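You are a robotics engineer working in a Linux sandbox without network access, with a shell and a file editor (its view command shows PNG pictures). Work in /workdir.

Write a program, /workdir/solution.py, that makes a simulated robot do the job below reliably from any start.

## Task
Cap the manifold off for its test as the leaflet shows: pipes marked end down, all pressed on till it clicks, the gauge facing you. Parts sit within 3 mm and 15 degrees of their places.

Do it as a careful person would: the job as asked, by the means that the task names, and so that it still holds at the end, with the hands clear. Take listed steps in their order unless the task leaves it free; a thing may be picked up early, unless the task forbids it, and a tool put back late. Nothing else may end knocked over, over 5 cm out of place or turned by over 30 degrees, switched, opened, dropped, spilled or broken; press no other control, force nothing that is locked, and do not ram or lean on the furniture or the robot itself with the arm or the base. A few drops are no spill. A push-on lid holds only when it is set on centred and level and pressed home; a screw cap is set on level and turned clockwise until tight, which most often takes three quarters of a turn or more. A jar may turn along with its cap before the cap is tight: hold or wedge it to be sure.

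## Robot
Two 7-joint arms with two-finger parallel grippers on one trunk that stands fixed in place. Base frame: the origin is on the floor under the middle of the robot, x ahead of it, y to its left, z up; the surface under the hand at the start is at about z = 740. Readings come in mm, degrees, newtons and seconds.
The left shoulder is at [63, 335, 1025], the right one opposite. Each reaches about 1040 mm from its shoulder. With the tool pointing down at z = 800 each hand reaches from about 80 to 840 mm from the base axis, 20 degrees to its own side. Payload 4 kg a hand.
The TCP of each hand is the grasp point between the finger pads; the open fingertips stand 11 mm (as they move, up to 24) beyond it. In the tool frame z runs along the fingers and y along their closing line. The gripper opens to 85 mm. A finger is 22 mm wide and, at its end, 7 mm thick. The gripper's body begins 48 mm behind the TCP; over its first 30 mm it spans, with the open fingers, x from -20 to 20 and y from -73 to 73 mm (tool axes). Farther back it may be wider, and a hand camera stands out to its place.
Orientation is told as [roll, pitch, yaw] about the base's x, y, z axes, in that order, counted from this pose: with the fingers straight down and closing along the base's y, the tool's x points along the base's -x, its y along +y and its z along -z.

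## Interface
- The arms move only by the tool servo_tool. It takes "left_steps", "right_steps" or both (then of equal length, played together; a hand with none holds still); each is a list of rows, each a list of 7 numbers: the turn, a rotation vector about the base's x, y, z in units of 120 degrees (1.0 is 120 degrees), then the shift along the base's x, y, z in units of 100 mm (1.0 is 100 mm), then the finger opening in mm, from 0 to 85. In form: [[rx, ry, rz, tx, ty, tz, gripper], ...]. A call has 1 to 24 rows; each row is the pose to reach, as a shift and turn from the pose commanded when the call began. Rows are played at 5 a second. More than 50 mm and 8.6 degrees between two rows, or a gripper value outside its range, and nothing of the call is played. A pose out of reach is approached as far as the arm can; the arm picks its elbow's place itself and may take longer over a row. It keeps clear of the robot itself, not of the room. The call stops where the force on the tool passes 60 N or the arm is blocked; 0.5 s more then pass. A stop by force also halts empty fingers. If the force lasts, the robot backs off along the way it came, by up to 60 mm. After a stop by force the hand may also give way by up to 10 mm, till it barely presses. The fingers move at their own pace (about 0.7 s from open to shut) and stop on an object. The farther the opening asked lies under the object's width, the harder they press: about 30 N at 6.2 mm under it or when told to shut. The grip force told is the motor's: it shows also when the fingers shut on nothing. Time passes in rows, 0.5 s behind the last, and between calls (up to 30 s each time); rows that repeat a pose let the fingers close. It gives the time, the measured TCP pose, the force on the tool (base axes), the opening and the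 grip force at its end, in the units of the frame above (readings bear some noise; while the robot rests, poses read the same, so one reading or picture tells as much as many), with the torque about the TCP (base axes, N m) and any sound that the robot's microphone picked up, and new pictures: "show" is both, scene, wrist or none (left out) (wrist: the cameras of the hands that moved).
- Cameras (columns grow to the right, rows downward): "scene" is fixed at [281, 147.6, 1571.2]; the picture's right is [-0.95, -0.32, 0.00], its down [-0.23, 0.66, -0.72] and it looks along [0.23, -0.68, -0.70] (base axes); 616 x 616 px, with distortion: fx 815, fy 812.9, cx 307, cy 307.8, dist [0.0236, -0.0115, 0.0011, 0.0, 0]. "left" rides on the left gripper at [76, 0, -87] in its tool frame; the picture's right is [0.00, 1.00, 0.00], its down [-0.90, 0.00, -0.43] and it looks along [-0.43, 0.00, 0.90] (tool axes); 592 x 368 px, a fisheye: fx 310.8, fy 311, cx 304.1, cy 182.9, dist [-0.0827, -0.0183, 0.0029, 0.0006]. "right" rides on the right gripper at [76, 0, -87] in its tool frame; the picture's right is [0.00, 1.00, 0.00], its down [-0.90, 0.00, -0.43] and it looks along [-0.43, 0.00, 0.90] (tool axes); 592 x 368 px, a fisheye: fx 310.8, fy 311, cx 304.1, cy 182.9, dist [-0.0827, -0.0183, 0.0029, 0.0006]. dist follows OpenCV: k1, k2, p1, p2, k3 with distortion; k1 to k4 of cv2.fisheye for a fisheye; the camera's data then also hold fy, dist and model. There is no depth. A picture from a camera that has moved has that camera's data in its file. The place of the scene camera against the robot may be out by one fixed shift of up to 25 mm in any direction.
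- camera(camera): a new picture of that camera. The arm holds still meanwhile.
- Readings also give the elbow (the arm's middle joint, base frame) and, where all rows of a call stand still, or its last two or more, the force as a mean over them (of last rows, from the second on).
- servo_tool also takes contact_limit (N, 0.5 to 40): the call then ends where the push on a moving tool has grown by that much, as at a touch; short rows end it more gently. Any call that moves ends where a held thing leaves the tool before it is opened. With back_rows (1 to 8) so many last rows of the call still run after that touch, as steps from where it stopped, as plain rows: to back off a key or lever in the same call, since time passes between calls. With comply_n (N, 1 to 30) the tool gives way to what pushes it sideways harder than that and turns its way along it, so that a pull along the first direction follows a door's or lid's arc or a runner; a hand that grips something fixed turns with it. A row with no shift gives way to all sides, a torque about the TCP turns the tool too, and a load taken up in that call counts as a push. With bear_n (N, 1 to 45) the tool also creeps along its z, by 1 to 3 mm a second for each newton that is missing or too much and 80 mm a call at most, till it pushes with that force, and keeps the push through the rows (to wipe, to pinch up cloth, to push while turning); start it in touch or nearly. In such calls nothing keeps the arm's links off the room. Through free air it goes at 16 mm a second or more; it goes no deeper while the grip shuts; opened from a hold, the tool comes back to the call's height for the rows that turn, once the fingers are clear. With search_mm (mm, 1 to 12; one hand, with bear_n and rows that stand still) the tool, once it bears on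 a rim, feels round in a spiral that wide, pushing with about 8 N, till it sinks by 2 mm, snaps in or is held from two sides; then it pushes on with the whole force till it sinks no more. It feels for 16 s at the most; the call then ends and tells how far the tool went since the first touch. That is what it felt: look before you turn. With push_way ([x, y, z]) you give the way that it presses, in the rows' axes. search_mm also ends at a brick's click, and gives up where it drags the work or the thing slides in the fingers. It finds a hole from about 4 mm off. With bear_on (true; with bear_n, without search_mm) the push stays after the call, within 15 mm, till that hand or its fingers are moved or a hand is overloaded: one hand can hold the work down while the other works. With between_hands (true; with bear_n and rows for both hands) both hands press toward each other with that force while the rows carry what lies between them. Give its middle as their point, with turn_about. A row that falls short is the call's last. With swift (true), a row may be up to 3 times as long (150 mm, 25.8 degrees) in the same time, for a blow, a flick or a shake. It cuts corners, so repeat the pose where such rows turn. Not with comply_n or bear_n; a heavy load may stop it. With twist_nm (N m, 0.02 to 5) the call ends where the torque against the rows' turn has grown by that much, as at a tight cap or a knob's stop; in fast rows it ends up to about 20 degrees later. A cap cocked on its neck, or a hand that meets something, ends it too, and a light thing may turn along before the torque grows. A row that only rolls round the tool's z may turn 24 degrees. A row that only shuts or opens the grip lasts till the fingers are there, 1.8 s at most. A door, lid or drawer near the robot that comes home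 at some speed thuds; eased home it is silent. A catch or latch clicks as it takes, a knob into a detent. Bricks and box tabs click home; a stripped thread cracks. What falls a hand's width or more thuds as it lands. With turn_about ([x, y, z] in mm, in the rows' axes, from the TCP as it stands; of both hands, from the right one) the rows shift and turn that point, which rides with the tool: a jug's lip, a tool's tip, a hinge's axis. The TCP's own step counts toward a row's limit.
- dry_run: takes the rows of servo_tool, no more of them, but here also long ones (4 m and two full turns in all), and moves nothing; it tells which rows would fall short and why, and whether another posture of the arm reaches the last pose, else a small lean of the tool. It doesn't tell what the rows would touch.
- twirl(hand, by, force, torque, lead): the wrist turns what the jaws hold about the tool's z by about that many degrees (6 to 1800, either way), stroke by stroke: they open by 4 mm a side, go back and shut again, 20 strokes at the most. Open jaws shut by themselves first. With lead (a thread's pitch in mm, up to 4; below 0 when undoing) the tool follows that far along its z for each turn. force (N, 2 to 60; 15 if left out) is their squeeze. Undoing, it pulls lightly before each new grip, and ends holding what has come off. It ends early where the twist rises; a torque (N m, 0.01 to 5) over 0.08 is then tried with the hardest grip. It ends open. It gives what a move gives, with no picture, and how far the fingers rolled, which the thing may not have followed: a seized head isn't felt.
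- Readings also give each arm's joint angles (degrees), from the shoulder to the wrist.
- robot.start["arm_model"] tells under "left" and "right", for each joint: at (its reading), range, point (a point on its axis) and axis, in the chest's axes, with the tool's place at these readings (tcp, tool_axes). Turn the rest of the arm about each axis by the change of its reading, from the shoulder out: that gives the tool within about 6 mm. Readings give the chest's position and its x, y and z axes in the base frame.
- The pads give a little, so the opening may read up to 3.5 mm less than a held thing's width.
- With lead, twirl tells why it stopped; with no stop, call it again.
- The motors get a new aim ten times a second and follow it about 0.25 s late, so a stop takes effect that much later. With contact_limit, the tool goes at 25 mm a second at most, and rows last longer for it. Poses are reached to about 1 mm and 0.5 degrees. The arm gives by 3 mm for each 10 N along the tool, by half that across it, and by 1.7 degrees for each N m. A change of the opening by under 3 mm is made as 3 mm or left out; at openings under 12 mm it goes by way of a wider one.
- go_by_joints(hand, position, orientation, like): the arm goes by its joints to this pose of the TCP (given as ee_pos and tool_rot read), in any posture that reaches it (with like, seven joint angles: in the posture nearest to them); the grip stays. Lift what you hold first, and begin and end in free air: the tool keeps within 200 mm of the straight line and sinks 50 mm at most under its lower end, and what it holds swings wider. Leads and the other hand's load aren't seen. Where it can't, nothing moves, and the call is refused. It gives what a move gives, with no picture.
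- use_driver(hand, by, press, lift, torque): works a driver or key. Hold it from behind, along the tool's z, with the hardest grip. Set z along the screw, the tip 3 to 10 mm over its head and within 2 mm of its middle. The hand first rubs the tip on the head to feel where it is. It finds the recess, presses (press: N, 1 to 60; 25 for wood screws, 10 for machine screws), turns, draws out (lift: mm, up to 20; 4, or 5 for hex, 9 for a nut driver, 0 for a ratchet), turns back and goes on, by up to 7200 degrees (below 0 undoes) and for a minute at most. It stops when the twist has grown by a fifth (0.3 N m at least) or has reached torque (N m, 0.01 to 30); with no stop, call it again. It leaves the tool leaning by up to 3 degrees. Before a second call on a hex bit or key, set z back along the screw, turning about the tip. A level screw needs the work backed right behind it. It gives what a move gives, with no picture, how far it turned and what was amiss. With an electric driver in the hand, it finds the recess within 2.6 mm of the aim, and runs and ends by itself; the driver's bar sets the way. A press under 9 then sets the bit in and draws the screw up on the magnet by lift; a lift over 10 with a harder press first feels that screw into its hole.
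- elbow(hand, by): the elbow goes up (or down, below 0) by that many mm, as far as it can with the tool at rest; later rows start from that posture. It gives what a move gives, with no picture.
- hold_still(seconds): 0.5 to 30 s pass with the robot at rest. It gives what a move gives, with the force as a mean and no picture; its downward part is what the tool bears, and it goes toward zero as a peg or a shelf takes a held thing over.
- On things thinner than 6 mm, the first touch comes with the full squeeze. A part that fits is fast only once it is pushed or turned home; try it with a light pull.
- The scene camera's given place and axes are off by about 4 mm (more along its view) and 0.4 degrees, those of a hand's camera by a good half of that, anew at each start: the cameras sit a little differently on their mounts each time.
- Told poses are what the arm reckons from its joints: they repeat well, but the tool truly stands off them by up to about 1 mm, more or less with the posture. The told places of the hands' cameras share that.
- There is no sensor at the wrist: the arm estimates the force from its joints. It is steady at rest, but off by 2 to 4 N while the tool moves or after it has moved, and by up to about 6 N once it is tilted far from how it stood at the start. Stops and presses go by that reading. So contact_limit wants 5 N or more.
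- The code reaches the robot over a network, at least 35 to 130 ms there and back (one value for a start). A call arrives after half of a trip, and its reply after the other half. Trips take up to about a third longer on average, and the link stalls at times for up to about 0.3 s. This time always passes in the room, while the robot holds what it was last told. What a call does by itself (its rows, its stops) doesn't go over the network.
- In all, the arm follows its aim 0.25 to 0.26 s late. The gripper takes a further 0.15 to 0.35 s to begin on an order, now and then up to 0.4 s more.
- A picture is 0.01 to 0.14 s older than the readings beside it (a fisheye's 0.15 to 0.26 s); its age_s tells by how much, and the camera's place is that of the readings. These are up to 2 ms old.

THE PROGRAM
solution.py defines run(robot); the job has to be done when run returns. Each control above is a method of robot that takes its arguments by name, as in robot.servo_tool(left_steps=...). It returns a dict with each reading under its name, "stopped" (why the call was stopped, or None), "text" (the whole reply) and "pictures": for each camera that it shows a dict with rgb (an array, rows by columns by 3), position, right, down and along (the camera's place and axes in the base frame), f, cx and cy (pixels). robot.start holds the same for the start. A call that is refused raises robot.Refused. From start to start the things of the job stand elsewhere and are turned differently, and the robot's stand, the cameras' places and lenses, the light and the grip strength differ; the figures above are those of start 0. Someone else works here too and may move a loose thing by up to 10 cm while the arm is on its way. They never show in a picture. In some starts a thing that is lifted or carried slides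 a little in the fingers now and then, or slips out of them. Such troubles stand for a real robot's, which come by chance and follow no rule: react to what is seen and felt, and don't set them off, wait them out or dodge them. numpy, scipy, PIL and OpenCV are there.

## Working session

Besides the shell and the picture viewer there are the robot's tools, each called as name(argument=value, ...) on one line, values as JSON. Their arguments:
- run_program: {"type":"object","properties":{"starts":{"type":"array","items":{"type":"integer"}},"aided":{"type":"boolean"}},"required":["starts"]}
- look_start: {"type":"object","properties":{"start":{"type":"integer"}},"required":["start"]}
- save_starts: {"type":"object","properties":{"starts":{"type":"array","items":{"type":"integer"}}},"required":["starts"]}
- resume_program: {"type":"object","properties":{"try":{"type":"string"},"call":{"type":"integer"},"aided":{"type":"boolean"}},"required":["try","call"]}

Start 0 reads:
time_s: 0.0
left_ee_pos: [543.4, -12.9, 1084.4]
left_tool_rot: [0.0, 0.0, 0.0]
left_ft_force: [0.0, 0.0, 0.0]
left_wrist_torque: [0.0, 0.0, 0.0]
left_gripper_width: 85.2
left_gripper_force: 0.1
left_joint angles: [33.1, 42.6, -6.6, 36.8, 4.6, 100.7, 142.8]
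left_elbow: [301.1, 178.9, 1335.0]
right_ee_pos: [361.3, -503.0, 1067.1]
right_tool_rot: [0.1, 0.0, 0.0]
right_ft_force: [0.0, 0.0, 0.0]
right_wrist_torque: [0.0, 0.0, 0.0]
right_gripper_width: 85.2
right_gripper_force: 0.1
right_joint angles: [0.6, 5.5, 34.4, 97.6, -3.3, 77.9, -145.7]
right_elbow: [104.0, -335.9, 1443.0]
chest position: [0.1, 0.1, 1024.8]
chest axes: [[1.0, 0.0, 0.0], [0.0, 1.0, 0.0], [0.0, 0.0, 1.0]]
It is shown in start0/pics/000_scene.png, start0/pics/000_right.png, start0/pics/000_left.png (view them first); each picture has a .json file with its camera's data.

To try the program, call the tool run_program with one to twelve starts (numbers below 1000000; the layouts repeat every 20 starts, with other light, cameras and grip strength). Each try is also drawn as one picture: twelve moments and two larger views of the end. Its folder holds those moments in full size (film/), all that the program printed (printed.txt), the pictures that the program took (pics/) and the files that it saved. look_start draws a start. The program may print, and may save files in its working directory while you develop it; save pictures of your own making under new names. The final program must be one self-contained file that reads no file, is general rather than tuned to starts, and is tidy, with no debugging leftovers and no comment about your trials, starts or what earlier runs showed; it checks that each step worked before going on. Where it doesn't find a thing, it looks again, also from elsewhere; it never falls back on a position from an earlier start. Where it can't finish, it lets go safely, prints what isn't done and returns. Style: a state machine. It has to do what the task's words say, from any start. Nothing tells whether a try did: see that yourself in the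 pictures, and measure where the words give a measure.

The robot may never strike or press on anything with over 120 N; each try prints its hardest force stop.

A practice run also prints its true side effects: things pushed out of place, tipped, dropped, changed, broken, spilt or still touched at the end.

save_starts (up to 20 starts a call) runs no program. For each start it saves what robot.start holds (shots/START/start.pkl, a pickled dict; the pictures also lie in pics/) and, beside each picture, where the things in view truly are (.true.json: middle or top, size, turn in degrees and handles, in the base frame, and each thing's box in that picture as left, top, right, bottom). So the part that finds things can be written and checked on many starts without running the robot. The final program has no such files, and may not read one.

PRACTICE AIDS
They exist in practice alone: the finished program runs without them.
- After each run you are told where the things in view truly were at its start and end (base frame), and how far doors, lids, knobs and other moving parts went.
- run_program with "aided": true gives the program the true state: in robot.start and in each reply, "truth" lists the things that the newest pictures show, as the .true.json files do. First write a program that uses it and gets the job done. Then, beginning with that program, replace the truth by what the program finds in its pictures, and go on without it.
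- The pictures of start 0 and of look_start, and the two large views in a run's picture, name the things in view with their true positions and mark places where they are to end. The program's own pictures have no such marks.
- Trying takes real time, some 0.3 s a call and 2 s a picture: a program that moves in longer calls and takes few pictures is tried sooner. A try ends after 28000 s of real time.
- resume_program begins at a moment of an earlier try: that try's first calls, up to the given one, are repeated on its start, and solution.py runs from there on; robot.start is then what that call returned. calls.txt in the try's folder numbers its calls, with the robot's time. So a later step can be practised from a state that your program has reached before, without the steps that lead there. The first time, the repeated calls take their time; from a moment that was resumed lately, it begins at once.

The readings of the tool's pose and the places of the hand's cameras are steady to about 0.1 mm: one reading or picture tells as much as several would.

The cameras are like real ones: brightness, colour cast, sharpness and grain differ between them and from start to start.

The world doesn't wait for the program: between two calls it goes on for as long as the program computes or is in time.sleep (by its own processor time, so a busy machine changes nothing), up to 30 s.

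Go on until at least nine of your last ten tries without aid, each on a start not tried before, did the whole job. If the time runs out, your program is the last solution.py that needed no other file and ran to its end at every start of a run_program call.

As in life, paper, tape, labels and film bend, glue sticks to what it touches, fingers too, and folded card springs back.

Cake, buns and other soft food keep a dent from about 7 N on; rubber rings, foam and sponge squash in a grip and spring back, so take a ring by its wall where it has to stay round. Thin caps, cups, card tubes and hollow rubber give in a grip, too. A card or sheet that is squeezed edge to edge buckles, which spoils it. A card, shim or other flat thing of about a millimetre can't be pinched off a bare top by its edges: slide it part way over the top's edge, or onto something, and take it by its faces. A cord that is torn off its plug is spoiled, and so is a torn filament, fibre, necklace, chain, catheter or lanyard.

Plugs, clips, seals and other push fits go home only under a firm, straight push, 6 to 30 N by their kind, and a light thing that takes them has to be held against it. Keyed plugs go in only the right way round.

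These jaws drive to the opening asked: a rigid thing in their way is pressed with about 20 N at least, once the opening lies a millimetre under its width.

```bash
cd /workdir; ls -laR . | head -50; cat start0/pics/*.json; nproc; free -g; python3 -V; pip list 2>/dev/null
```

```text
.:
total 16
drwxr-xr-x  4 agent agent 4096 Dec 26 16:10 .
drwxr-xr-x 22 root  root  4096 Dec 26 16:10 ..
drwxr-xr-x  2 agent agent 4096 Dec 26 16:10 pics
drwxr-xr-x  3 agent agent 4096 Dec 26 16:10 start0

./pics:
total 8
drwxr-xr-x 2 agent agent 4096 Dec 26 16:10 .
drwxr-xr-x 4 agent agent 4096 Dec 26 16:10 ..

./start0:
total 12
drwxr-xr-x 3 agent agent 4096 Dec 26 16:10 .
drwxr-xr-x 4 agent agent 4096 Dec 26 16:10 ..
drwxr-xr-x 2 agent agent 4096 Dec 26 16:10 pics

./start0/pics:
total 1140
drwxr-xr-x 2 agent agent   4096 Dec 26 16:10 .
drwxr-xr-x 3 agent agent   4096 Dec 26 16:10 ..
-rw-r--r-- 1 agent agent    272 Jan  1  1970 000_left.json
-rw-r--r-- 1 agent agent 346448 Jan  1  1970 000_left.png
-rw-r--r-- 1 agent agent    272 Jan  1  1970 000_right.json
-rw-r--r-- 1 agent agent 280579 Jan  1  1970 000_right.png
-rw-r--r-- 1 agent agent    272 Jan  1  1970 000_scene.json
-rw-r--r-- 1 agent agent 513255 Jan  1  1970 000_scene.png
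{"position": [467.3, -13.0, 1171.2], "right": [-0.0006, 1.0, -0.0004], "down": [0.9026, 0.0006, 0.4305], "along": [0.4305, -0.0001, -0.9026], "f": 310.8, "cx": 304.1, "cy": 182.9, "fy": 311.0, "dist": [-0.0827, -0.0183, 0.0029, 0.0006], "model": "fisheye", "age_s": 0.245}{"position": [285.6, -503.4, 1154.6], "right": [-0.0003, 1.0, 0.0015], "down": [0.9032, -0.0004, 0.4293], "along": [0.4293, 0.0014, -0.9032], "f": 310.8, "cx": 304.1, "cy": 182.9, "fy": 311.0, "dist": [-0.0827, -0.0183, 0.0029, 0.0006], "model": "fisheye", "age_s": 0.187}{"position": [281.0, 147.6, 1571.2], "right": [-0.9466, -0.3224, 0.0], "down": [-0.2253, 0.6615, -0.7153], "along": [0.2306, -0.6772, -0.6988], "f": 815.0, "cx": 307.0, "cy": 307.8, "fy": 812.9, "dist": [0.0236, -0.0115, 0.0011, 0.0, 0], "model": "radial", "age_s": 0.101}2
               total        used        free      shared  buff/cache   available
Mem:               3           0           3           0           0           3
Swap:              0           0           0
Python 3.13.15
```

View /workdir/start0/pics/000_scene.png

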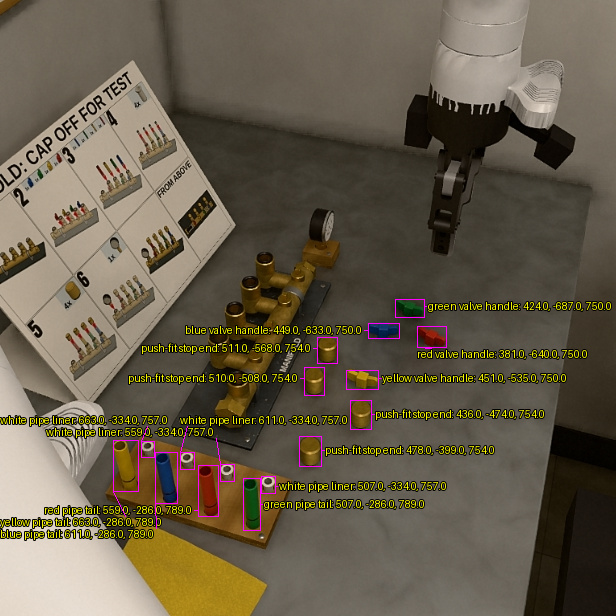

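View /workdir/start0/pics/000_right.png

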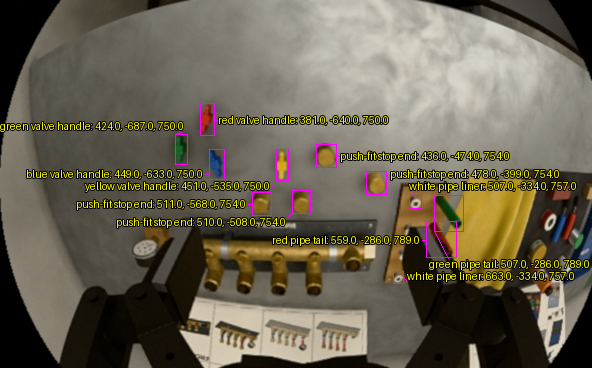

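View /workdir/start0/pics/000_left.png

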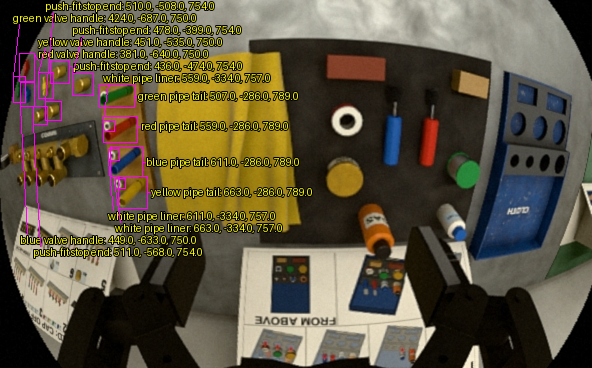

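save_starts(starts=[0,1,2,3,4,5,6,7,8,9,10,11,12,13,14,15,16,17,18,19])

```text
shots/0: start.pkl, pics/000_scene.true.json, pics/000_right.true.json, pics/000_left.true.json
shots/1: start.pkl, pics/000_scene.true.json, pics/000_right.true.json, pics/000_left.true.json
shots/2: start.pkl, pics/000_scene.true.json, pics/000_right.true.json, pics/000_left.true.json
shots/3: start.pkl, pics/000_scene.true.json, pics/000_right.true.json, pics/000_left.true.json
shots/4: start.pkl, pics/000_scene.true.json, pics/000_right.true.json, pics/000_left.true.json
shots/5: start.pkl, pics/000_scene.true.json, pics/000_right.true.json, pics/000_left.true.json
shots/6: start.pkl, pics/000_scene.true.json, pics/000_right.true.json, pics/000_left.true.json
shots/7: start.pkl, pics/000_scene.true.json, pics/000_right.true.json, pics/000_left.true.json
shots/8: start.pkl, pics/000_scene.true.json, pics/000_right.true.json, pics/000_left.true.json
shots/9: start.pkl, pics/000_scene.true.json, pics/000_right.true.json, pics/000_left.true.json
shots/10: start.pkl, pics/000_scene.true.json, pics/000_right.true.json, pics/000_left.true.json
shots/11: start.pkl, pics/000_scene.true.json, pics/000_right.true.json, pics/000_left.true.json
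shots/12: start.pkl, pics/000_scene.true.json, pics/000_right.true.json, pics/000_left.true.json
shots/13: start.pkl, pics/000_scene.true.json, pics/000_right.true.json, pics/000_left.true.json
shots/14: start.pkl, pics/000_scene.true.json, pics/000_right.true.json, pics/000_left.true.json
shots/15: start.pkl, pics/000_scene.true.json, pics/000_right.true.json, pics/000_left.true.json
shots/16: start.pkl, pics/000_scene.true.json, pics/000_right.true.json, pics/000_left.true.json
shots/17: start.pkl, pics/000_scene.true.json, pics/000_right.true.json, pics/000_left.true.json
shots/18: start.pkl, pics/000_scene.true.json, pics/000_right.true.json, pics/000_left.true.json
shots/19: start.pkl, pics/000_scene.true.json, pics/000_right.true.json, pics/000_left.true.json
```

```bash
cd /workdir; ls -la shots/0 shots/0/pics; cat shots/0/pics/000_scene.true.json; echo; python3 -c "
import pickle
d=pickle.load(open('shots/0/start.pkl','rb'))
for k,v in d.items():
    if k=='pictures':
        for c,p in v.items(): print(c,{a:(b.shape if hasattr(b,'shape') and a=='rgb' else b) for a,b in p.items()})
    else: print(k,repr(v))
import cv2,numpy,scipy,PIL
print(cv2.__version__,numpy.__version__,scipy.__version__,PIL.__version__)
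"
```

```text
shots/0:
total 2408
drwxr-xr-x  3 agent agent    4096 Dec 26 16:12 .
drwxr-xr-x 22 agent agent    4096 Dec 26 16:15 ..
drwxr-xr-x  2 agent agent    4096 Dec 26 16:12 pics
-rw-r--r--  1 agent agent 2450454 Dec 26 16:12 start.pkl

shots/0/pics:
total 1124
drwxr-xr-x 2 agent agent   4096 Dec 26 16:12 .
drwxr-xr-x 3 agent agent   4096 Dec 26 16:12 ..
-rw-r--r-- 1 agent agent    272 Jan  1  1970 000_left.json
-rw-r--r-- 1 agent agent 333501 Jan  1  1970 000_left.png
-rw-r--r-- 1 agent agent   2781 Jan  1  1970 000_left.true.json
-rw-r--r-- 1 agent agent    272 Jan  1  1970 000_right.json
-rw-r--r-- 1 agent agent 269217 Jan  1  1970 000_right.png
-rw-r--r-- 1 agent agent   2722 Jan  1  1970 000_right.true.json
-rw-r--r-- 1 agent agent    272 Jan  1  1970 000_scene.json
-rw-r--r-- 1 agent agent 508452 Jan  1  1970 000_scene.png
-rw-r--r-- 1 agent agent   2838 Jan  1  1970 000_scene.true.json
{"time_s": 0.0, "things": [{"name": "white pipe liner", "centre": [507.0, -334.0, 757.0], "size": [15.0, 15.0, 22.0], "yaw": 90.0, "tilt": 0, "foot_top_z": [746.0, 769.0], "box": [261, 476, 275, 493]}, {"name": "white pipe liner", "centre": [559.0, -334.0, 757.0], "size": [15.0, 15.0, 22.0], "yaw": 90.0, "tilt": 0, "foot_top_z": [746.0, 769.0], "box": [220, 464, 234, 481]}, {"name": "white pipe liner", "centre": [611.0, -334.0, 757.0], "size": [15.0, 15.0, 22.0], "yaw": 90.0, "tilt": 0, "foot_top_z": [746.0, 769.0], "box": [180, 452, 194, 469]}, {"name": "white pipe liner", "centre": [663.0, -334.0, 757.0], "size": [15.0, 15.0, 22.0], "yaw": 90.0, "tilt": 0, "foot_top_z": [746.0, 769.0], "box": [141, 441, 154, 457]}, {"name": "red valve handle", "centre": [381.0, -640.0, 750.0], "size": [14.0, 42.0, 20.0], "yaw": -107.0, "tilt": 0, "foot_top_z": [740.0, 760.0], "box": [417, 326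, 446, 347]}, {"name": "red pipe tail", "centre": [559.0, -286.0, 789.0], "size": [15.0, 15.0, 85.0], "yaw": 90.0, "tilt": 0, "foot_top_z": [746.0, 831.0], "box": [198, 465, 218, 516]}, {"name": "push-fit stop end", "centre": [436.0, -474.0, 754.0], "size": [26.0, 26.0, 29.0], "yaw": 123.0, "tilt": 0, "foot_top_z": [740.0, 769.0], "box": [350, 400, 371, 429]}, {"name": "yellow valve handle", "centre": [451.0, -535.0, 750.0], "size": [14.0, 42.0, 20.0], "yaw": -93.0, "tilt": 0, "foot_top_z": [740.0, 760.0], "box": [346, 370, 378, 389]}, {"name": "yellow pipe tail", "centre": [663.0, -286.0, 789.0], "size": [15.0, 15.0, 85.0], "yaw": 90.0, "tilt": 0, "foot_top_z": [746.0, 831.0], "box": [113, 440, 138, 491]}, {"name": "push-fit stop end", "centre": [478.0, -399.0, 754.0], "size": [26.0, 26.0, 29.0], "yaw": 81.0, "tilt": 0, "foot_top_z": [740.0, 769.0], "box": [299, 436, 321, 466]}, {"name": "green valve handle", "centre": [424.0, -687.0, 750.0], "size": [14.0, 42.0, 20.0], "yaw": -98.0, "tilt": 0, "foot_top_z": [740.0, 760.0], "box": [395, 299, 424, 317]}, {"name": "green pipe tail", "centre": [507.0, -286.0, 789.0], "size": [15.0, 15.0, 85.0], "yaw": 90.0, "tilt": 0, "foot_top_z": [746.0, 831.0], "box": [243, 478, 260, 530]}, {"name": "push-fit stop end", "centre": [510.0, -508.0, 754.0], "size": [26.0, 26.0, 29.0], "yaw": 100.0, "tilt": 0, "foot_top_z": [740.0, 769.0], "box": [304, 367, 324, 395]}, {"name": "blue valve handle", "centre": [449.0, -633.0, 750.0], "size": [14.0, 42.0, 20.0], "yaw": -77.0, "tilt": 0, "foot_top_z": [740.0, 760.0], "box": [368, 323, 399, 338]}, {"name": "blue pipe tail", "centre": [611.0, -286.0, 789.0], "size": [15.0, 15.0, 85.0], "yaw": 90.0, "tilt": 0, "foot_top_z": [746.0, 831.0], "box": [155, 452, 177, 503]}, {"name": "push-fit stop end",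 "centre": [511.0, -568.0, 754.0], "size": [26.0, 26.0, 29.0], "yaw": 72.0, "tilt": 0, "foot_top_z": [740.0, 769.0], "box": [317, 337, 337, 363]}]}
stopped None
text 'time_s: 0.0\nleft_ee_pos: [543.4, -12.9, 1084.4]\nleft_tool_rot: [0.0, 0.0, 0.0]\nleft_ft_force: [0.0, 0.0, 0.0]\nleft_wrist_torque: [0.0, 0.0, 0.0]\nleft_gripper_width: 85.2\nleft_gripper_force: 0.1\nleft_joint angles: [33.1, 42.6, -6.6, 36.8, 4.6, 100.7, 142.8]\nleft_elbow: [301.1, 178.9, 1335.0]\nright_ee_pos: [361.3, -503.0, 1067.1]\nright_tool_rot: [0.1, 0.0, 0.0]\nright_ft_force: [0.0, 0.0, 0.0]\nright_wrist_torque: [0.0, 0.0, 0.0]\nright_gripper_width: 85.2\nright_gripper_force: 0.1\nright_joint angles: [0.6, 5.5, 34.4, 97.6, -3.3, 77.9, -145.7]\nright_elbow: [104.0, -335.9, 1443.0]\nchest position: [0.1, 0.1, 1024.8]\nchest axes: [[1.0, 0.0, 0.0], [0.0, 1.0, 0.0], [0.0, 0.0, 1.0]]'
time_s 0.0
left_ee_pos [543.4, -12.9, 1084.4]
left_tool_rot [0.0, 0.0, 0.0]
left_ft_force [0.0, 0.0, 0.0]
left_wrist_torque [0.0, 0.0, 0.0]
left_gripper_width 85.2
left_gripper_force 0.1
left_joint angles [33.1, 42.6, -6.6, 36.8, 4.6, 100.7, 142.8]
left_elbow [301.1, 178.9, 1335.0]
right_ee_pos [361.3, -503.0, 1067.1]
right_tool_rot [0.1, 0.0, 0.0]
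right_ft_force [0.0, 0.0, 0.0]
right_wrist_torque [0.0, 0.0, 0.0]
right_gripper_width 85.2
right_gripper_force 0.1
right_joint angles [0.6, 5.5, 34.4, 97.6, -3.3, 77.9, -145.7]
right_elbow [104.0, -335.9, 1443.0]
chest position [0.1, 0.1, 1024.8]
chest axes [[1.0, 0.0, 0.0], [0.0, 1.0, 0.0], [0.0, 0.0, 1.0]]
scene {'position': array([ 281. ,  147.6, 1571.2]), 'right': array([-0.9466, -0.3224,  0.    ]), 'down': array([-0.2253,  0.6615, -0.7153]), 'along': array([ 0.2306, -0.6772, -0.6988]), 'f': 815.0, 'cx': 307.0, 'cy': 307.8, 'fy': 812.9, 'dist': array([ 0.0236, -0.0115,  0.0011,  0.    ,  0.    ]), 'model': 'radial', 'age_s': 0.101, 'rgb': (616, 616, 3)}
right {'position': array([ 285.6, -503.4, 1154.6]), 'right': array([-3.0e-04,  1.0e+00,  1.5e-03]), 'down': array([ 9.032e-01, -4.000e-04,  4.293e-01]), 'along': array([ 0.4293,  0.0014, -0.9032]), 'f': 310.8, 'cx': 304.1, 'cy': 182.9, 'fy': 311.0, 'dist': array([-0.0827, -0.0183,  0.0029,  0.0006]), 'model': 'fisheye', 'age_s': 0.187, 'rgb': (368, 592, 3)}
left {'position': array([ 467.3,  -13. , 1171.2]), 'right': array([-6.e-04,  1.e+00, -4.e-04]), 'down': array([9.026e-01, 6.000e-04, 4.305e-01]), 'along': array([ 4.305e-01, -1.000e-04, -9.026e-01]), 'f': 310.8, 'cx': 304.1, 'cy': 182.9, 'fy': 311.0, 'dist': array([-0.0827, -0.0183,  0.0029,  0.0006]), 'model': 'fisheye', 'age_s': 0.245, 'rgb': (368, 592, 3)}
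arm_model {'left': {'at': [33.13, 42.63, -6.63, 36.81, 4.57, 100.69, 142.83], 'range': [[-175.0, 175.0], [-126.0, 126.0], [-175.0, 175.0], [2.0, 145.0], [-175.0, 175.0], [-117.0, 117.0], [-175.0, 175.0]], 'point': [[60.0, 330.0, -128.4], [62.9, 334.5, 0.0], [185.8, 262.0, 154.8], [301.2, 179.1, 310.1], [460.5, 50.4, 349.3], [543.3, -12.6, 369.0], [543.3, -12.8, 201.6]], 'axis': [[0.0, 0.0, -1.0], [0.5465, 0.8375, 0.0], [0.5672, -0.3701, 0.7357], [0.614, 0.7854, -0.0782], [0.783, -0.5936, 0.186], [0.6041, 0.7969, 0.0001], [0.0005, -0.0002, -1.0]], 'slides': [False, False, False, False, False, False, False], 'tcp': [543.4, -12.8, 59.5], 'tool_axes': [[-1.0, -0.0001, -0.0005], [-0.0001, 1.0, -0.0002], [0.0005, -0.0002, -1.0]]}, 'right': {'at': [0.62, 5.52, 34.41, 97.62, -3.26, 77.93, -145.66], 'range': [[-175.0, 175.0], [-126.0, 126.0], [-175.0, 175.0], [2.0, 145.0], [-175.0, 175.0], [-117.0, 117.0], [-175.0, 175.0]], 'point': [[60.0, -330.0, -128.4], [60.1, -335.4, 0.0], [80.4, -341.5, 209.4], [104.1, -336.0, 418.5], [275.9, -445.6, 374.2], [361.5, -503.9, 351.9], [361.5, -503.4, 184.5]], 'axis': [[0.0, 0.0, 1.0], [-0.0109, 0.9999, 0.0], [-0.0962, -0.001, -0.9954], [0.5534, 0.8311, -0.0543], [-0.8073, 0.5513, 0.2106], [0.5642, 0.8257, 0.0012], [0.0006, -0.0019, 1.0]], 'slides': [False, False, False, False, False, False, False], 'tcp': [361.4, -503.2, 42.4], 'tool_axes': [[-1.0, 0.0002, 0.0006], [0.0002, 1.0, 0.0019], [-0.0006, 0.0019, -1.0]]}}
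4.12.0 2.3.5 1.16.1 12.3.0
```

```bash
cd /workdir; mkdir -p v; python3 -c "
import cv2,numpy as np
for g in range(5):
    ims=[cv2.imread(f'shots/{i}/pics/000_scene.png') for i in range(4*g,4*g+4)]
    cv2.imwrite(f'v/sc{g}.png',np.vstack([np.hstack(ims[:2]),np.hstack(ims[2:])]))
"
```

```text
(no output)
```

View /workdir/v/sc0.png

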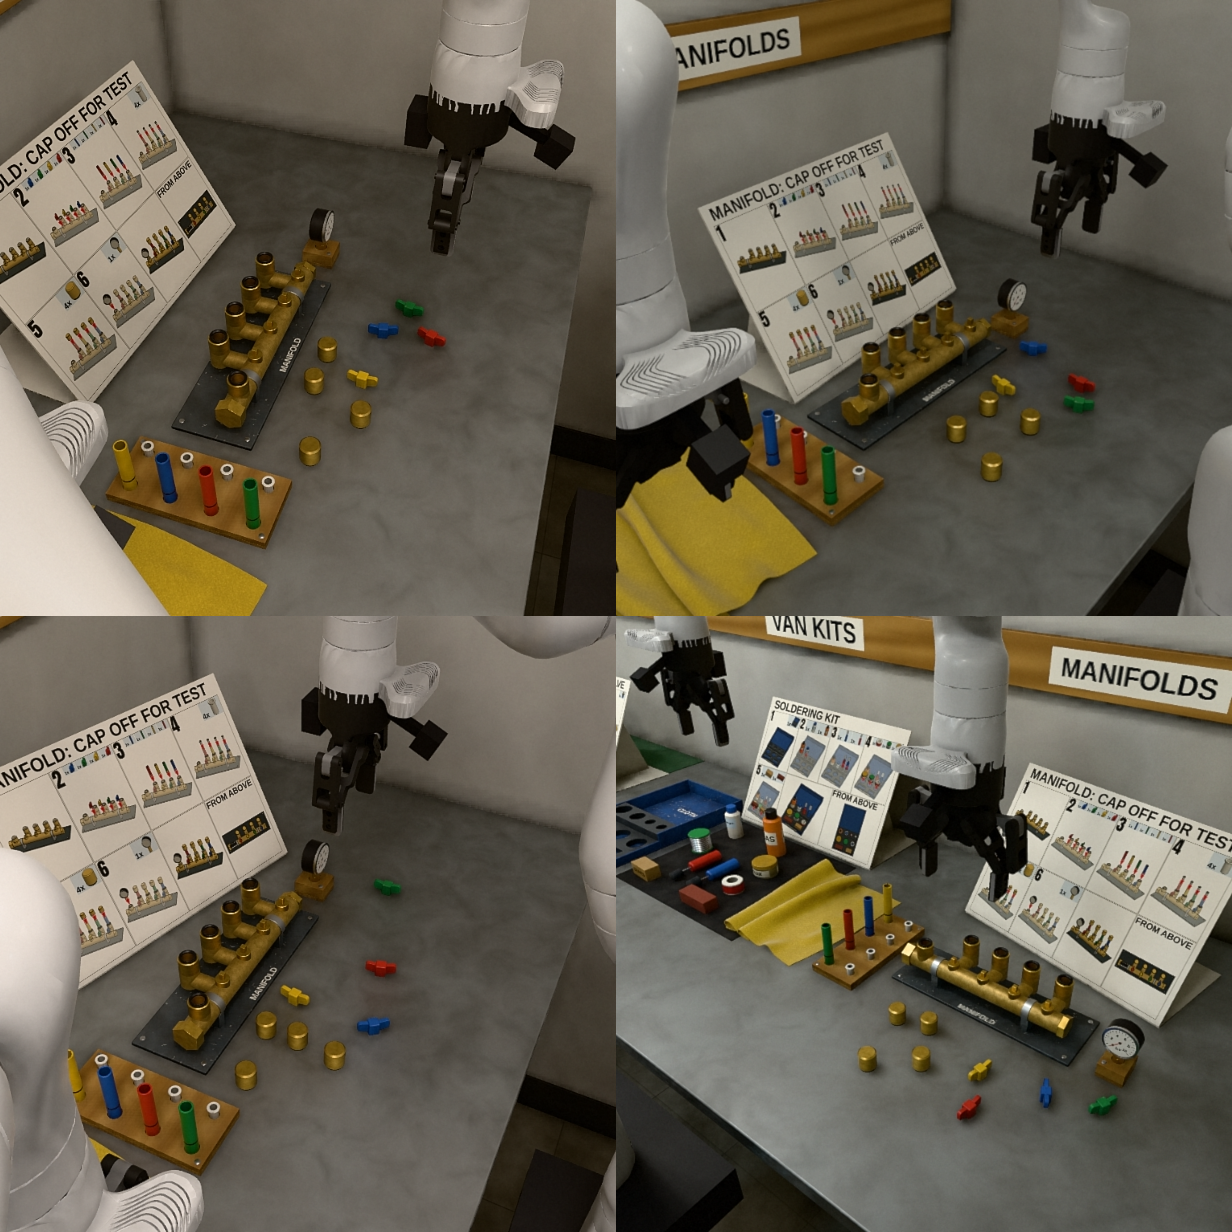

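View /workdir/v/sc1.png

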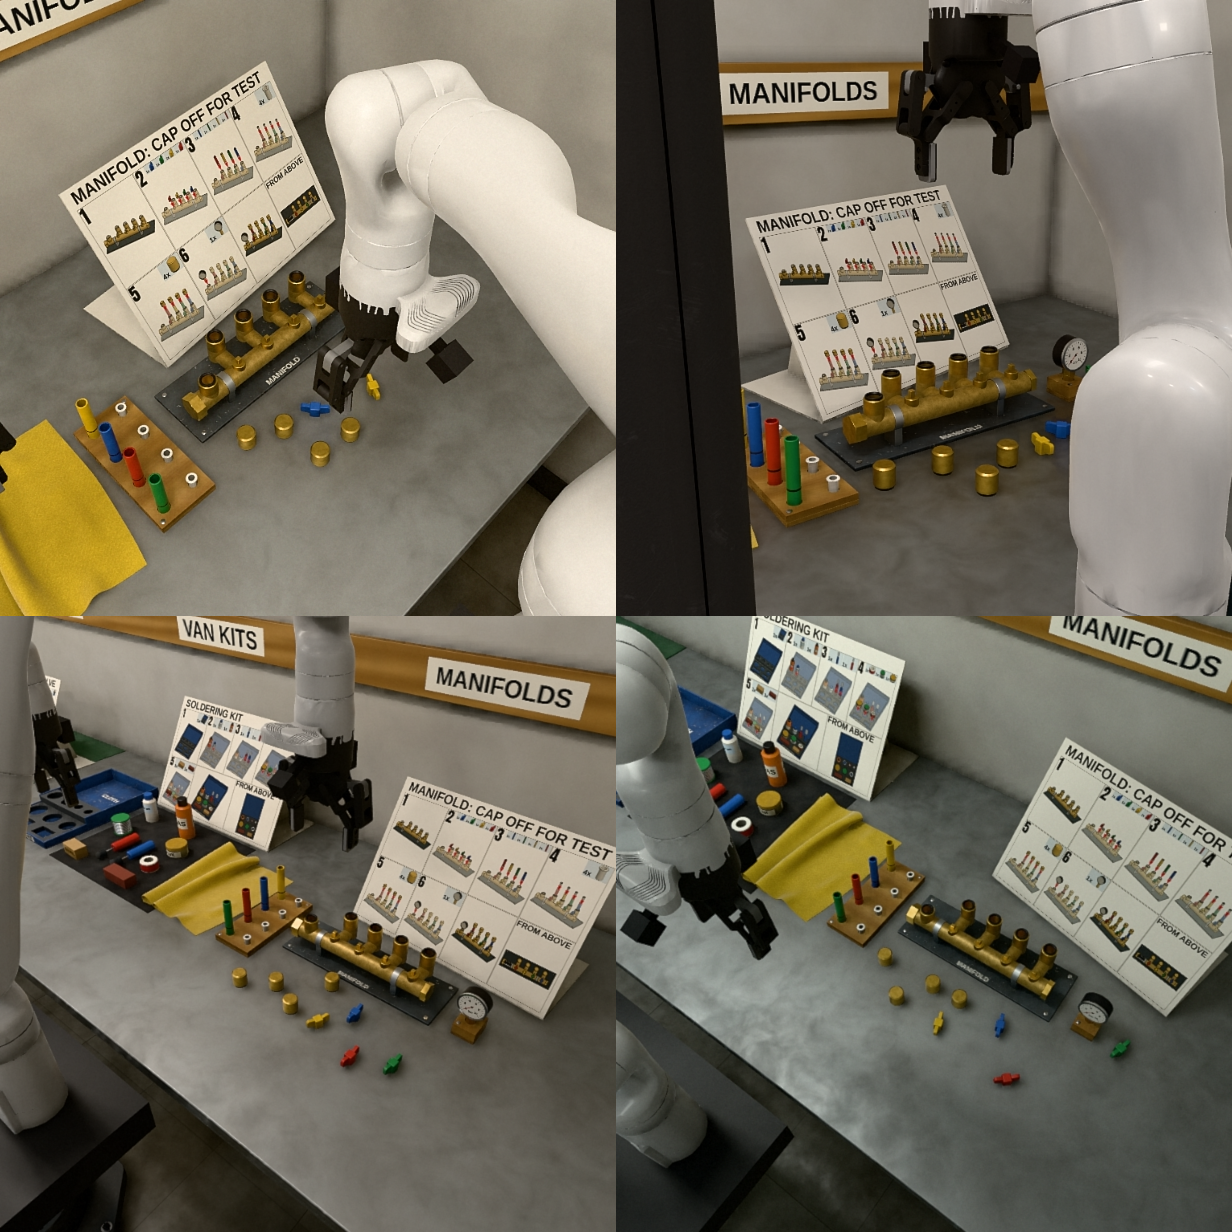

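View /workdir/v/sc2.png

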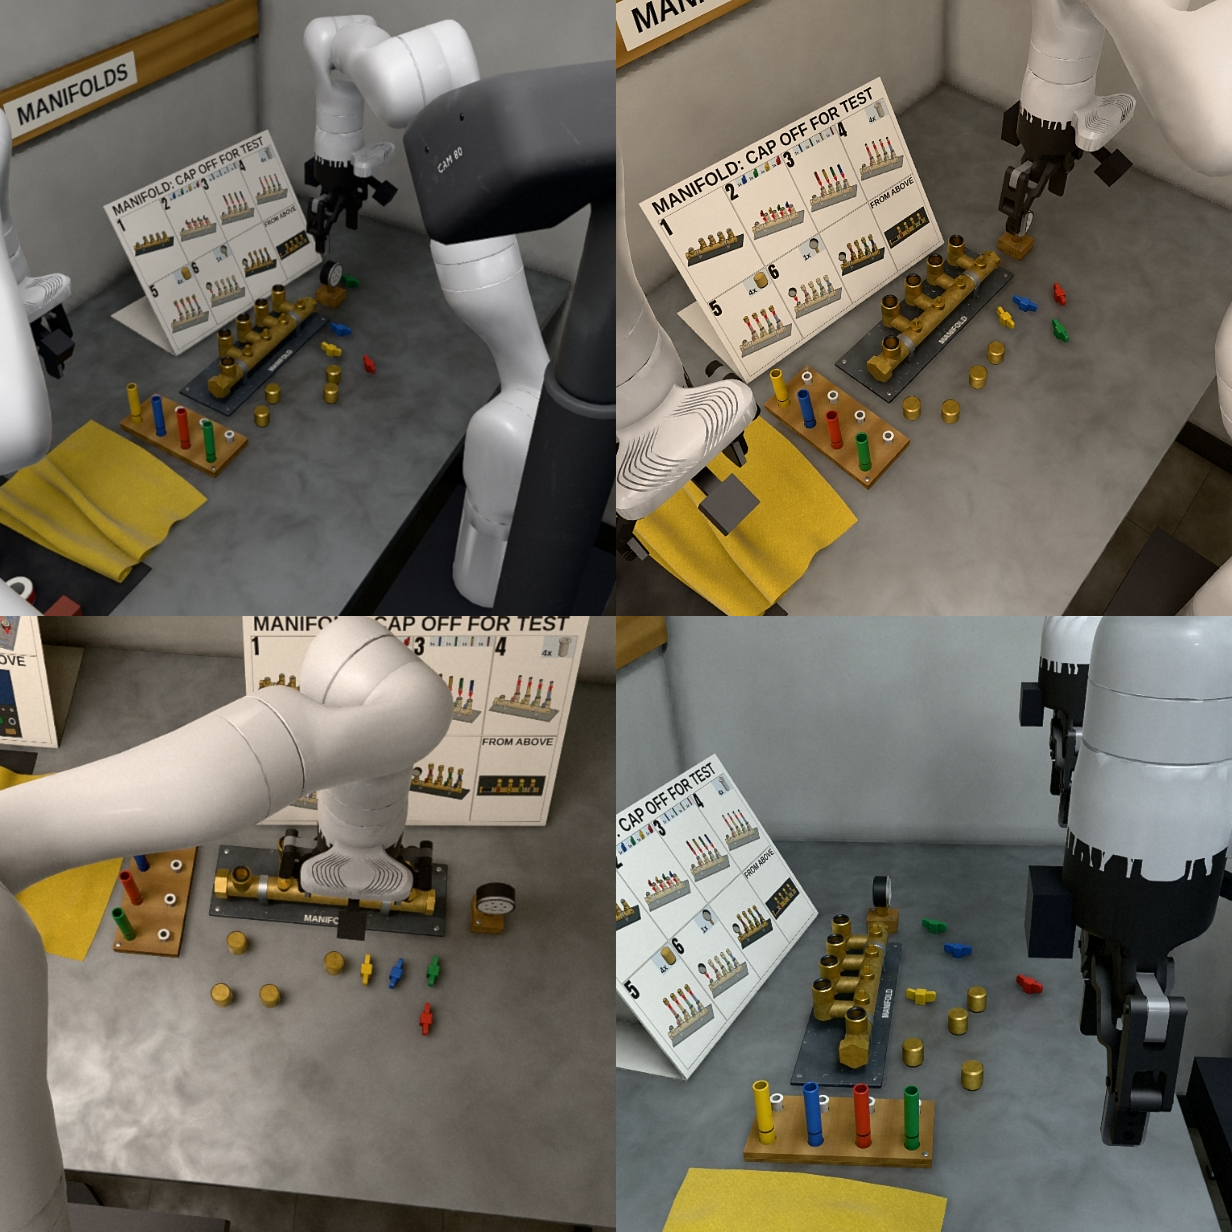

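```bash
cd /workdir; python3 -c "
import pickle,json,numpy as np
for i in range(20):
    d=pickle.load(open(f'shots/{i}/start.pkl','rb'))
    T={}
    for c in ['scene','right','left']:
        for t in json.load(open(f'shots/{i}/pics/000_{c}.true.json'))['things']:
            T[(t['name'],tuple(t['centre']))]=t
    print(i,'R',d['right_ee_pos'],d['right_tool_rot'],'L',d['left_ee_pos'],'cam',d['scene']['position'],d['scene']['f'],d['right']['f'],d['chest position'])
    print('   ',' | '.join(n.replace('push-fit ','').replace(' valve handle','H').replace(' pipe tail','P').replace('white pipe liner','L').replace('stop end','S')+' %d,%d,%d y%d'%(*c,t['yaw']) for (n,c),t in sorted(T.items())))
" | cut -c1-520
```

```text
Traceback (most recent call last):
  File "<string>", line 9, in <module>
    print(i,'R',d['right_ee_pos'],d['right_tool_rot'],'L',d['left_ee_pos'],'cam',d['scene']['position'],d['scene']['f'],d['right']['f'],d['chest position'])
                                                                                 ~^^^^^^^^^
KeyError: 'scene'
```

```bash
cd /workdir; python3 -c "
import pickle,json,numpy as np
for i in range(20):
    d=pickle.load(open(f'shots/{i}/start.pkl','rb'))
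    T={}
    for c in ['scene','right','left']:
        for t in json.load(open(f'shots/{i}/pics/000_{c}.true.json'))['things']:
            T[(t['name'],tuple(t['centre']))]=t
    P=d['pictures']
    print(i,'R',d['right_ee_pos'],d['right_tool_rot'],'L',d['left_ee_pos'],'cam',P['scene']['position'],P['scene']['f'],P['right']['f'],P['right']['rgb'].shape,d['chest position'])
    print('   ',' | '.join(n.replace('push-fit ','').replace(' valve handle','H').replace(' pipe tail','P').replace('white pipe liner','L').replace('stop end','S')+' %d,%d,%d'%(*c,)+(' y%d'%t['yaw'] if 'handle' in n or 'gauge' in n or 'red' in n else '') for (n,c),t in sorted(T.items()) if 'liner' not in n))
" | cut -c1-520
```

```text
0 R [361.3, -503.0, 1067.1] [0.1, 0.0, 0.0] L [543.4, -12.9, 1084.4] cam [ 281.   147.6 1571.2] 815.0 310.8 (368, 592, 3) [0.1, 0.1, 1024.8]
    blueP 611,-286,789 | blueH 449,-633,750 y-77 | greenP 507,-286,789 | greenH 424,-687,750 y-98 | S 436,-474,754 | S 478,-399,754 | S 510,-508,754 | S 511,-568,754 | redP 559,-286,789 y90 | redH 381,-640,750 y-107 | yellowP 663,-286,789 | yellowH 451,-535,750 y-93
1 R [388.9, -580.5, 1033.7] [-0.1, 0.0, 0.0] L [375.7, -17.2, 1011.6] cam [ -35.8  185.9 1416.4] 786.9 310.8 (368, 592, 3) [0.1, 0.2, 1024.8]
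    blueP 611,-286,789 | blueH 515,-728,750 y-61 | greenP 507,-286,789 | greenH 385,-648,750 y-67 | S 397,-457,754 | S 412,-565,754 | S 477,-487,754 | S 478,-560,754 | redP 559,-286,789 y90 | redH 408,-693,750 y-89 | yellowP 663,-286,789 | yellowH 490,-614,750 y-99
2 R [463.7, -592.3, 1041.5] [0.1, -0.2, -0.1] L [377.1, -0.5, 1048.0] cam [ 180.5  127.9 1548.8] 815.0 310.8 (368, 592, 3) [-0.0, 0.1, 1024.9]
    blueP 611,-286,789 | blueH 395,-542,750 y-53 | greenP 507,-286,789 | greenH 482,-810,750 y-87 | S 418,-473,754 | S 473,-480,754 | S 501,-398,754 | S 516,-478,754 | redP 559,-286,789 y90 | redH 426,-643,750 y-73 | yellowP 663,-286,789 | yellowH 508,-543,750 y-95
3 R [458.9, -575.8, 1049.0] [0.0, 0.0, 0.0] L [543.2, -0.5, 1079.5] cam [ -54.7 -892.3 1405.2] 618.1 310.8 (368, 592, 3) [-0.0, 0.1, 1025.0]
    blueP 611,-286,789 | blueH 481,-710,750 y-62 | greenP 507,-286,789 | greenH 509,-778,750 y-119 | S 380,-482,754 | S 426,-542,754 | S 478,-458,754 | S 490,-509,754 | redP 559,-286,789 y90 | redH 399,-642,750 y-98 | yellowP 663,-286,789 | yellowH 461,-619,750 y-102
4 R [334.5, -469.2, 1035.3] [0.0, -0.3, 0.0] L [451.2, -88.1, 1109.3] cam [  62.  -106.5 1638.6] 741.5 310.8 (368, 592, 3) [-0.0, -0.2, 1024.9]
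    blueP 611,-286,789 | blueH 474,-532,750 y-50 | greenP 507,-286,789 | greenH 581,-837,750 y-56 | S 414,-540,754 | S 417,-483,754 | S 483,-479,754 | S 507,-430,754 | redP 559,-286,789 y90 | redH 491,-720,750 y-97 | yellowP 663,-286,789 | yellowH 440,-618,750 y-118
5 R [432.5, -454.7, 1116.0] [-0.1, -0.1, 0.1] L [375.6, -8.1, 1088.1] cam [-207.9   24.6 1217.1] 815.0 310.8 (368, 592, 3) [0.1, -0.1, 1024.9]
    blueP 611,-286,789 | blueH 486,-660,750 y-42 | greenP 507,-286,789 | greenH 600,-830,750 y-113 | S 427,-490,754 | S 465,-551,754 | S 494,-475,754 | S 503,-398,754 | redP 559,-286,789 y90 | redH 377,-608,750 y-115 | yellowP 663,-286,789 | yellowH 465,-608,750 y-97
6 R [491.0, -525.2, 1069.8] [0.0, 0.0, 0.0] L [376.9, -14.0, 1022.1] cam [ -70.7 -938.8 1454. ] 558.7 310.8 (368, 592, 3) [-0.2, -0.0, 1024.6]
    blueP 611,-286,789 | blueH 488,-603,750 y-89 | greenP 507,-286,789 | greenH 438,-709,750 y-96 | S 426,-392,754 | S 434,-506,754 | S 460,-451,754 | S 522,-529,754 | redP 559,-286,789 y90 | redH 409,-649,750 y-92 | yellowP 663,-286,789 | yellowH 436,-564,750 y-114
7 R [258.3, -380.4, 1094.3] [0.0, 0.0, 0.1] L [374.4, -36.0, 1084.6] cam [  94.7 -797.8 1650.5] 582.6 310.8 (368, 592, 3) [-0.2, -0.1, 1024.8]
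    blueP 611,-286,789 | blueH 492,-646,750 y-72 | greenP 507,-286,789 | greenH 571,-829,750 y-107 | S 435,-471,754 | S 487,-406,754 | S 491,-509,754 | S 493,-563,754 | redP 559,-286,789 y90 | redH 419,-703,750 y-136 | yellowP 663,-286,789 | yellowH 435,-559,750 y-71
8 R [466.2, -590.3, 1025.2] [0.0, 0.0, 0.0] L [542.4, -27.2, 1080.8] cam [-100.6  374.5 1710. ] 815.0 310.8 (368, 592, 3) [0.0, 0.2, 1024.8]
    blueP 611,-286,789 | blueH 510,-682,750 y-85 | greenP 507,-286,789 | greenH 579,-831,750 y-93 | S 429,-517,754 | S 451,-560,754 | S 496,-406,754 | S 512,-461,754 | redP 559,-286,789 y90 | redH 413,-622,750 y-126 | yellowP 663,-286,789 | yellowH 493,-621,750 y-92
9 R [468.4, -588.4, 1032.4] [0.0, 0.0, 0.0] L [455.5, -61.8, 1120.2] cam [ 183.7  -15.6 1601.9] 689.9 310.8 (368, 592, 3) [0.0, -0.2, 1024.7]
    blueP 611,-286,789 | blueH 498,-661,750 y-84 | greenP 507,-286,789 | greenH 424,-649,750 y-118 | S 468,-424,754 | S 472,-496,754 | S 477,-549,754 | S 514,-394,754 | redP 559,-286,789 y90 | redH 464,-713,750 y-129 | yellowP 663,-286,789 | yellowH 505,-617,750 y-111
10 R [481.8, -577.8, 1018.1] [0.0, 0.0, 0.1] L [535.4, -93.5, 1014.7] cam [ 130.4 -581.3 1752.5] 802.6 310.8 (368, 592, 3) [-0.1, -0.1, 1024.7]
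    blueP 611,-286,789 | blueH 488,-646,750 y-105 | greenP 507,-286,789 | greenH 496,-695,750 y-97 | S 434,-421,754 | S 439,-484,754 | S 493,-563,754 | S 509,-431,754 | redP 559,-286,789 y90 | redH 429,-688,750 y-92 | yellowP 663,-286,789 | yellowH 489,-607,750 y-91
11 R [353.7, -477.0, 1074.9] [0.1, 0.0, 0.0] L [374.3, -34.7, 1084.6] cam [ 450.2  313.  1378.7] 774.9 310.8 (368, 592, 3) [-0.2, 0.1, 1024.7]
    blueP 611,-286,789 | blueH 463,-684,750 y-100 | greenP 507,-286,789 | greenH 501,-754,750 y-113 | S 436,-552,754 | S 442,-398,754 | S 461,-502,754 | S 515,-437,754 | redP 559,-286,789 y90 | redH 361,-596,750 y-131 | yellowP 663,-286,789 | yellowH 513,-562,750 y-99
12 R [441.0, -585.1, 1052.4] [0.0, 0.0, 0.1] L [374.8, -27.2, 1100.3] cam [  27.2  104.4 1436.8] 727.4 310.8 (368, 592, 3) [-0.0, -0.1, 1024.6]
    blueP 611,-286,789 | blueH 425,-562,750 y-78 | greenP 507,-286,789 | greenH 475,-803,750 y-65 | S 429,-502,754 | S 505,-471,754 | S 507,-546,754 | S 515,-399,754 | redP 559,-286,789 y90 | redH 407,-647,750 y-109 | yellowP 663,-286,789 | yellowH 453,-603,750 y-94
13 R [389.1, -536.4, 1101.6] [0.0, 0.0, 0.0] L [373.3, -40.7, 990.5] cam [-149.9 -892.9 1346.7] 569.2 310.8 (368, 592, 3) [-0.0, 0.1, 1024.7]
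    blueP 611,-286,789 | blueH 406,-578,750 y-99 | greenP 507,-286,789 | greenH 410,-658,750 y-82 | S 422,-532,754 | S 463,-369,754 | S 474,-559,754 | S 490,-480,754 | redP 559,-286,789 y90 | redH 426,-695,750 y-96 | yellowP 663,-286,789 | yellowH 504,-612,750 y-133
14 R [422.2, -462.8, 1110.9] [0.1, 0.0, 0.0] L [373.5, -46.9, 1050.3] cam [ 257.6 -860.5 1605. ] 675.7 310.8 (368, 592, 3) [0.2, 0.0, 1024.9]
    blueP 611,-286,789 | blueH 502,-655,750 y-85 | greenP 507,-286,789 | greenH 432,-760,750 y-78 | S 399,-502,754 | S 466,-434,754 | S 497,-509,754 | S 508,-564,754 | redP 559,-286,789 y90 | redH 429,-704,750 y-135 | yellowP 663,-286,789 | yellowH 428,-574,750 y-75
15 R [415.2, -552.2, 1082.9] [0.0, 0.0, 0.0] L [375.5, -5.9, 1094.1] cam [  73.1   60.5 1573.7] 726.8 310.8 (368, 592, 3) [0.1, 0.0, 1024.7]
    blueP 611,-286,789 | blueH 489,-687,750 y-70 | greenP 507,-286,789 | greenH 520,-799,750 y-106 | S 440,-538,754 | S 455,-448,754 | S 483,-400,754 | S 504,-500,754 | redP 559,-286,789 y90 | redH 420,-622,750 y-123 | yellowP 663,-286,789 | yellowH 488,-613,750 y-120
16 R [396.0, -485.9, 1120.0] [0.0, 0.0, 0.0] L [374.0, -42.2, 1051.3] cam [ -67.   114.1 1360.5] 788.2 310.8 (368, 592, 3) [-0.2, -0.1, 1024.9]
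    blueP 611,-286,789 | blueH 505,-731,750 y-61 | greenP 507,-286,789 | greenH 564,-833,750 y-113 | S 421,-556,754 | S 436,-493,754 | S 494,-529,754 | S 495,-384,754 | redP 559,-286,789 y90 | redH 441,-715,750 y-105 | yellowP 663,-286,789 | yellowH 480,-578,750 y-114
17 R [403.9, -479.7, 1087.9] [0.0, 0.0, -0.1] L [454.5, -70.4, 1061.5] cam [ 115.3  133.6 1489.8] 815.0 310.8 (368, 592, 3) [-0.1, -0.1, 1024.8]
    blueP 611,-286,789 | blueH 457,-662,750 y-108 | greenP 507,-286,789 | greenH 425,-744,750 y-53 | S 447,-462,754 | S 474,-545,754 | S 494,-442,754 | S 497,-395,754 | redP 559,-286,789 y90 | redH 507,-726,750 y-106 | yellowP 663,-286,789 | yellowH 489,-603,750 y-102
18 R [391.7, -591.7, 1029.3] [0.0, 0.0, 0.1] L [373.9, -40.8, 1103.2] cam [ 239.8 -165.5 1712.2] 763.0 310.8 (368, 592, 3) [-0.1, 0.1, 1024.8]
    blueP 611,-286,789 | blueH 500,-684,750 y-90 | greenP 507,-286,789 | greenH 429,-657,750 y-88 | S 443,-534,754 | S 461,-377,754 | S 495,-542,754 | S 500,-436,754 | redP 559,-286,789 y90 | redH 387,-606,750 y-98 | yellowP 663,-286,789 | yellowH 500,-605,750 y-110
19 R [465.7, -493.3, 1053.8] [0.0, 0.0, 0.0] L [374.0, -39.5, 990.0] cam [ -45.1 -929.  1414.8] 613.4 310.8 (368, 592, 3) [-0.1, 0.1, 1025.0]
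    blueP 611,-286,789 | blueH 401,-588,750 y-105 | greenP 507,-286,789 | greenH 480,-811,750 y-112 | S 419,-424,754 | S 421,-537,754 | S 470,-539,754 | S 502,-480,754 | redP 559,-286,789 y90 | redH 485,-711,750 y-123 | yellowP 663,-286,789 | yellowH 473,-624,750 y-79
```

```bash
cd /workdir; python3 -c "
import cv2,numpy as np
a=cv2.imread('shots/9/pics/000_scene.png')[60:390,10:340]
b=cv2.imread('shots/4/pics/000_scene.png')[50:380,40:370]
cv2.imwrite('v/a.png',np.hstack([cv2.resize(x,None,fx=2.8,fy=2.8,interpolation=cv2.INTER_CUBIC) for x in (a,b)]))
"
```

```text
(no output)
```

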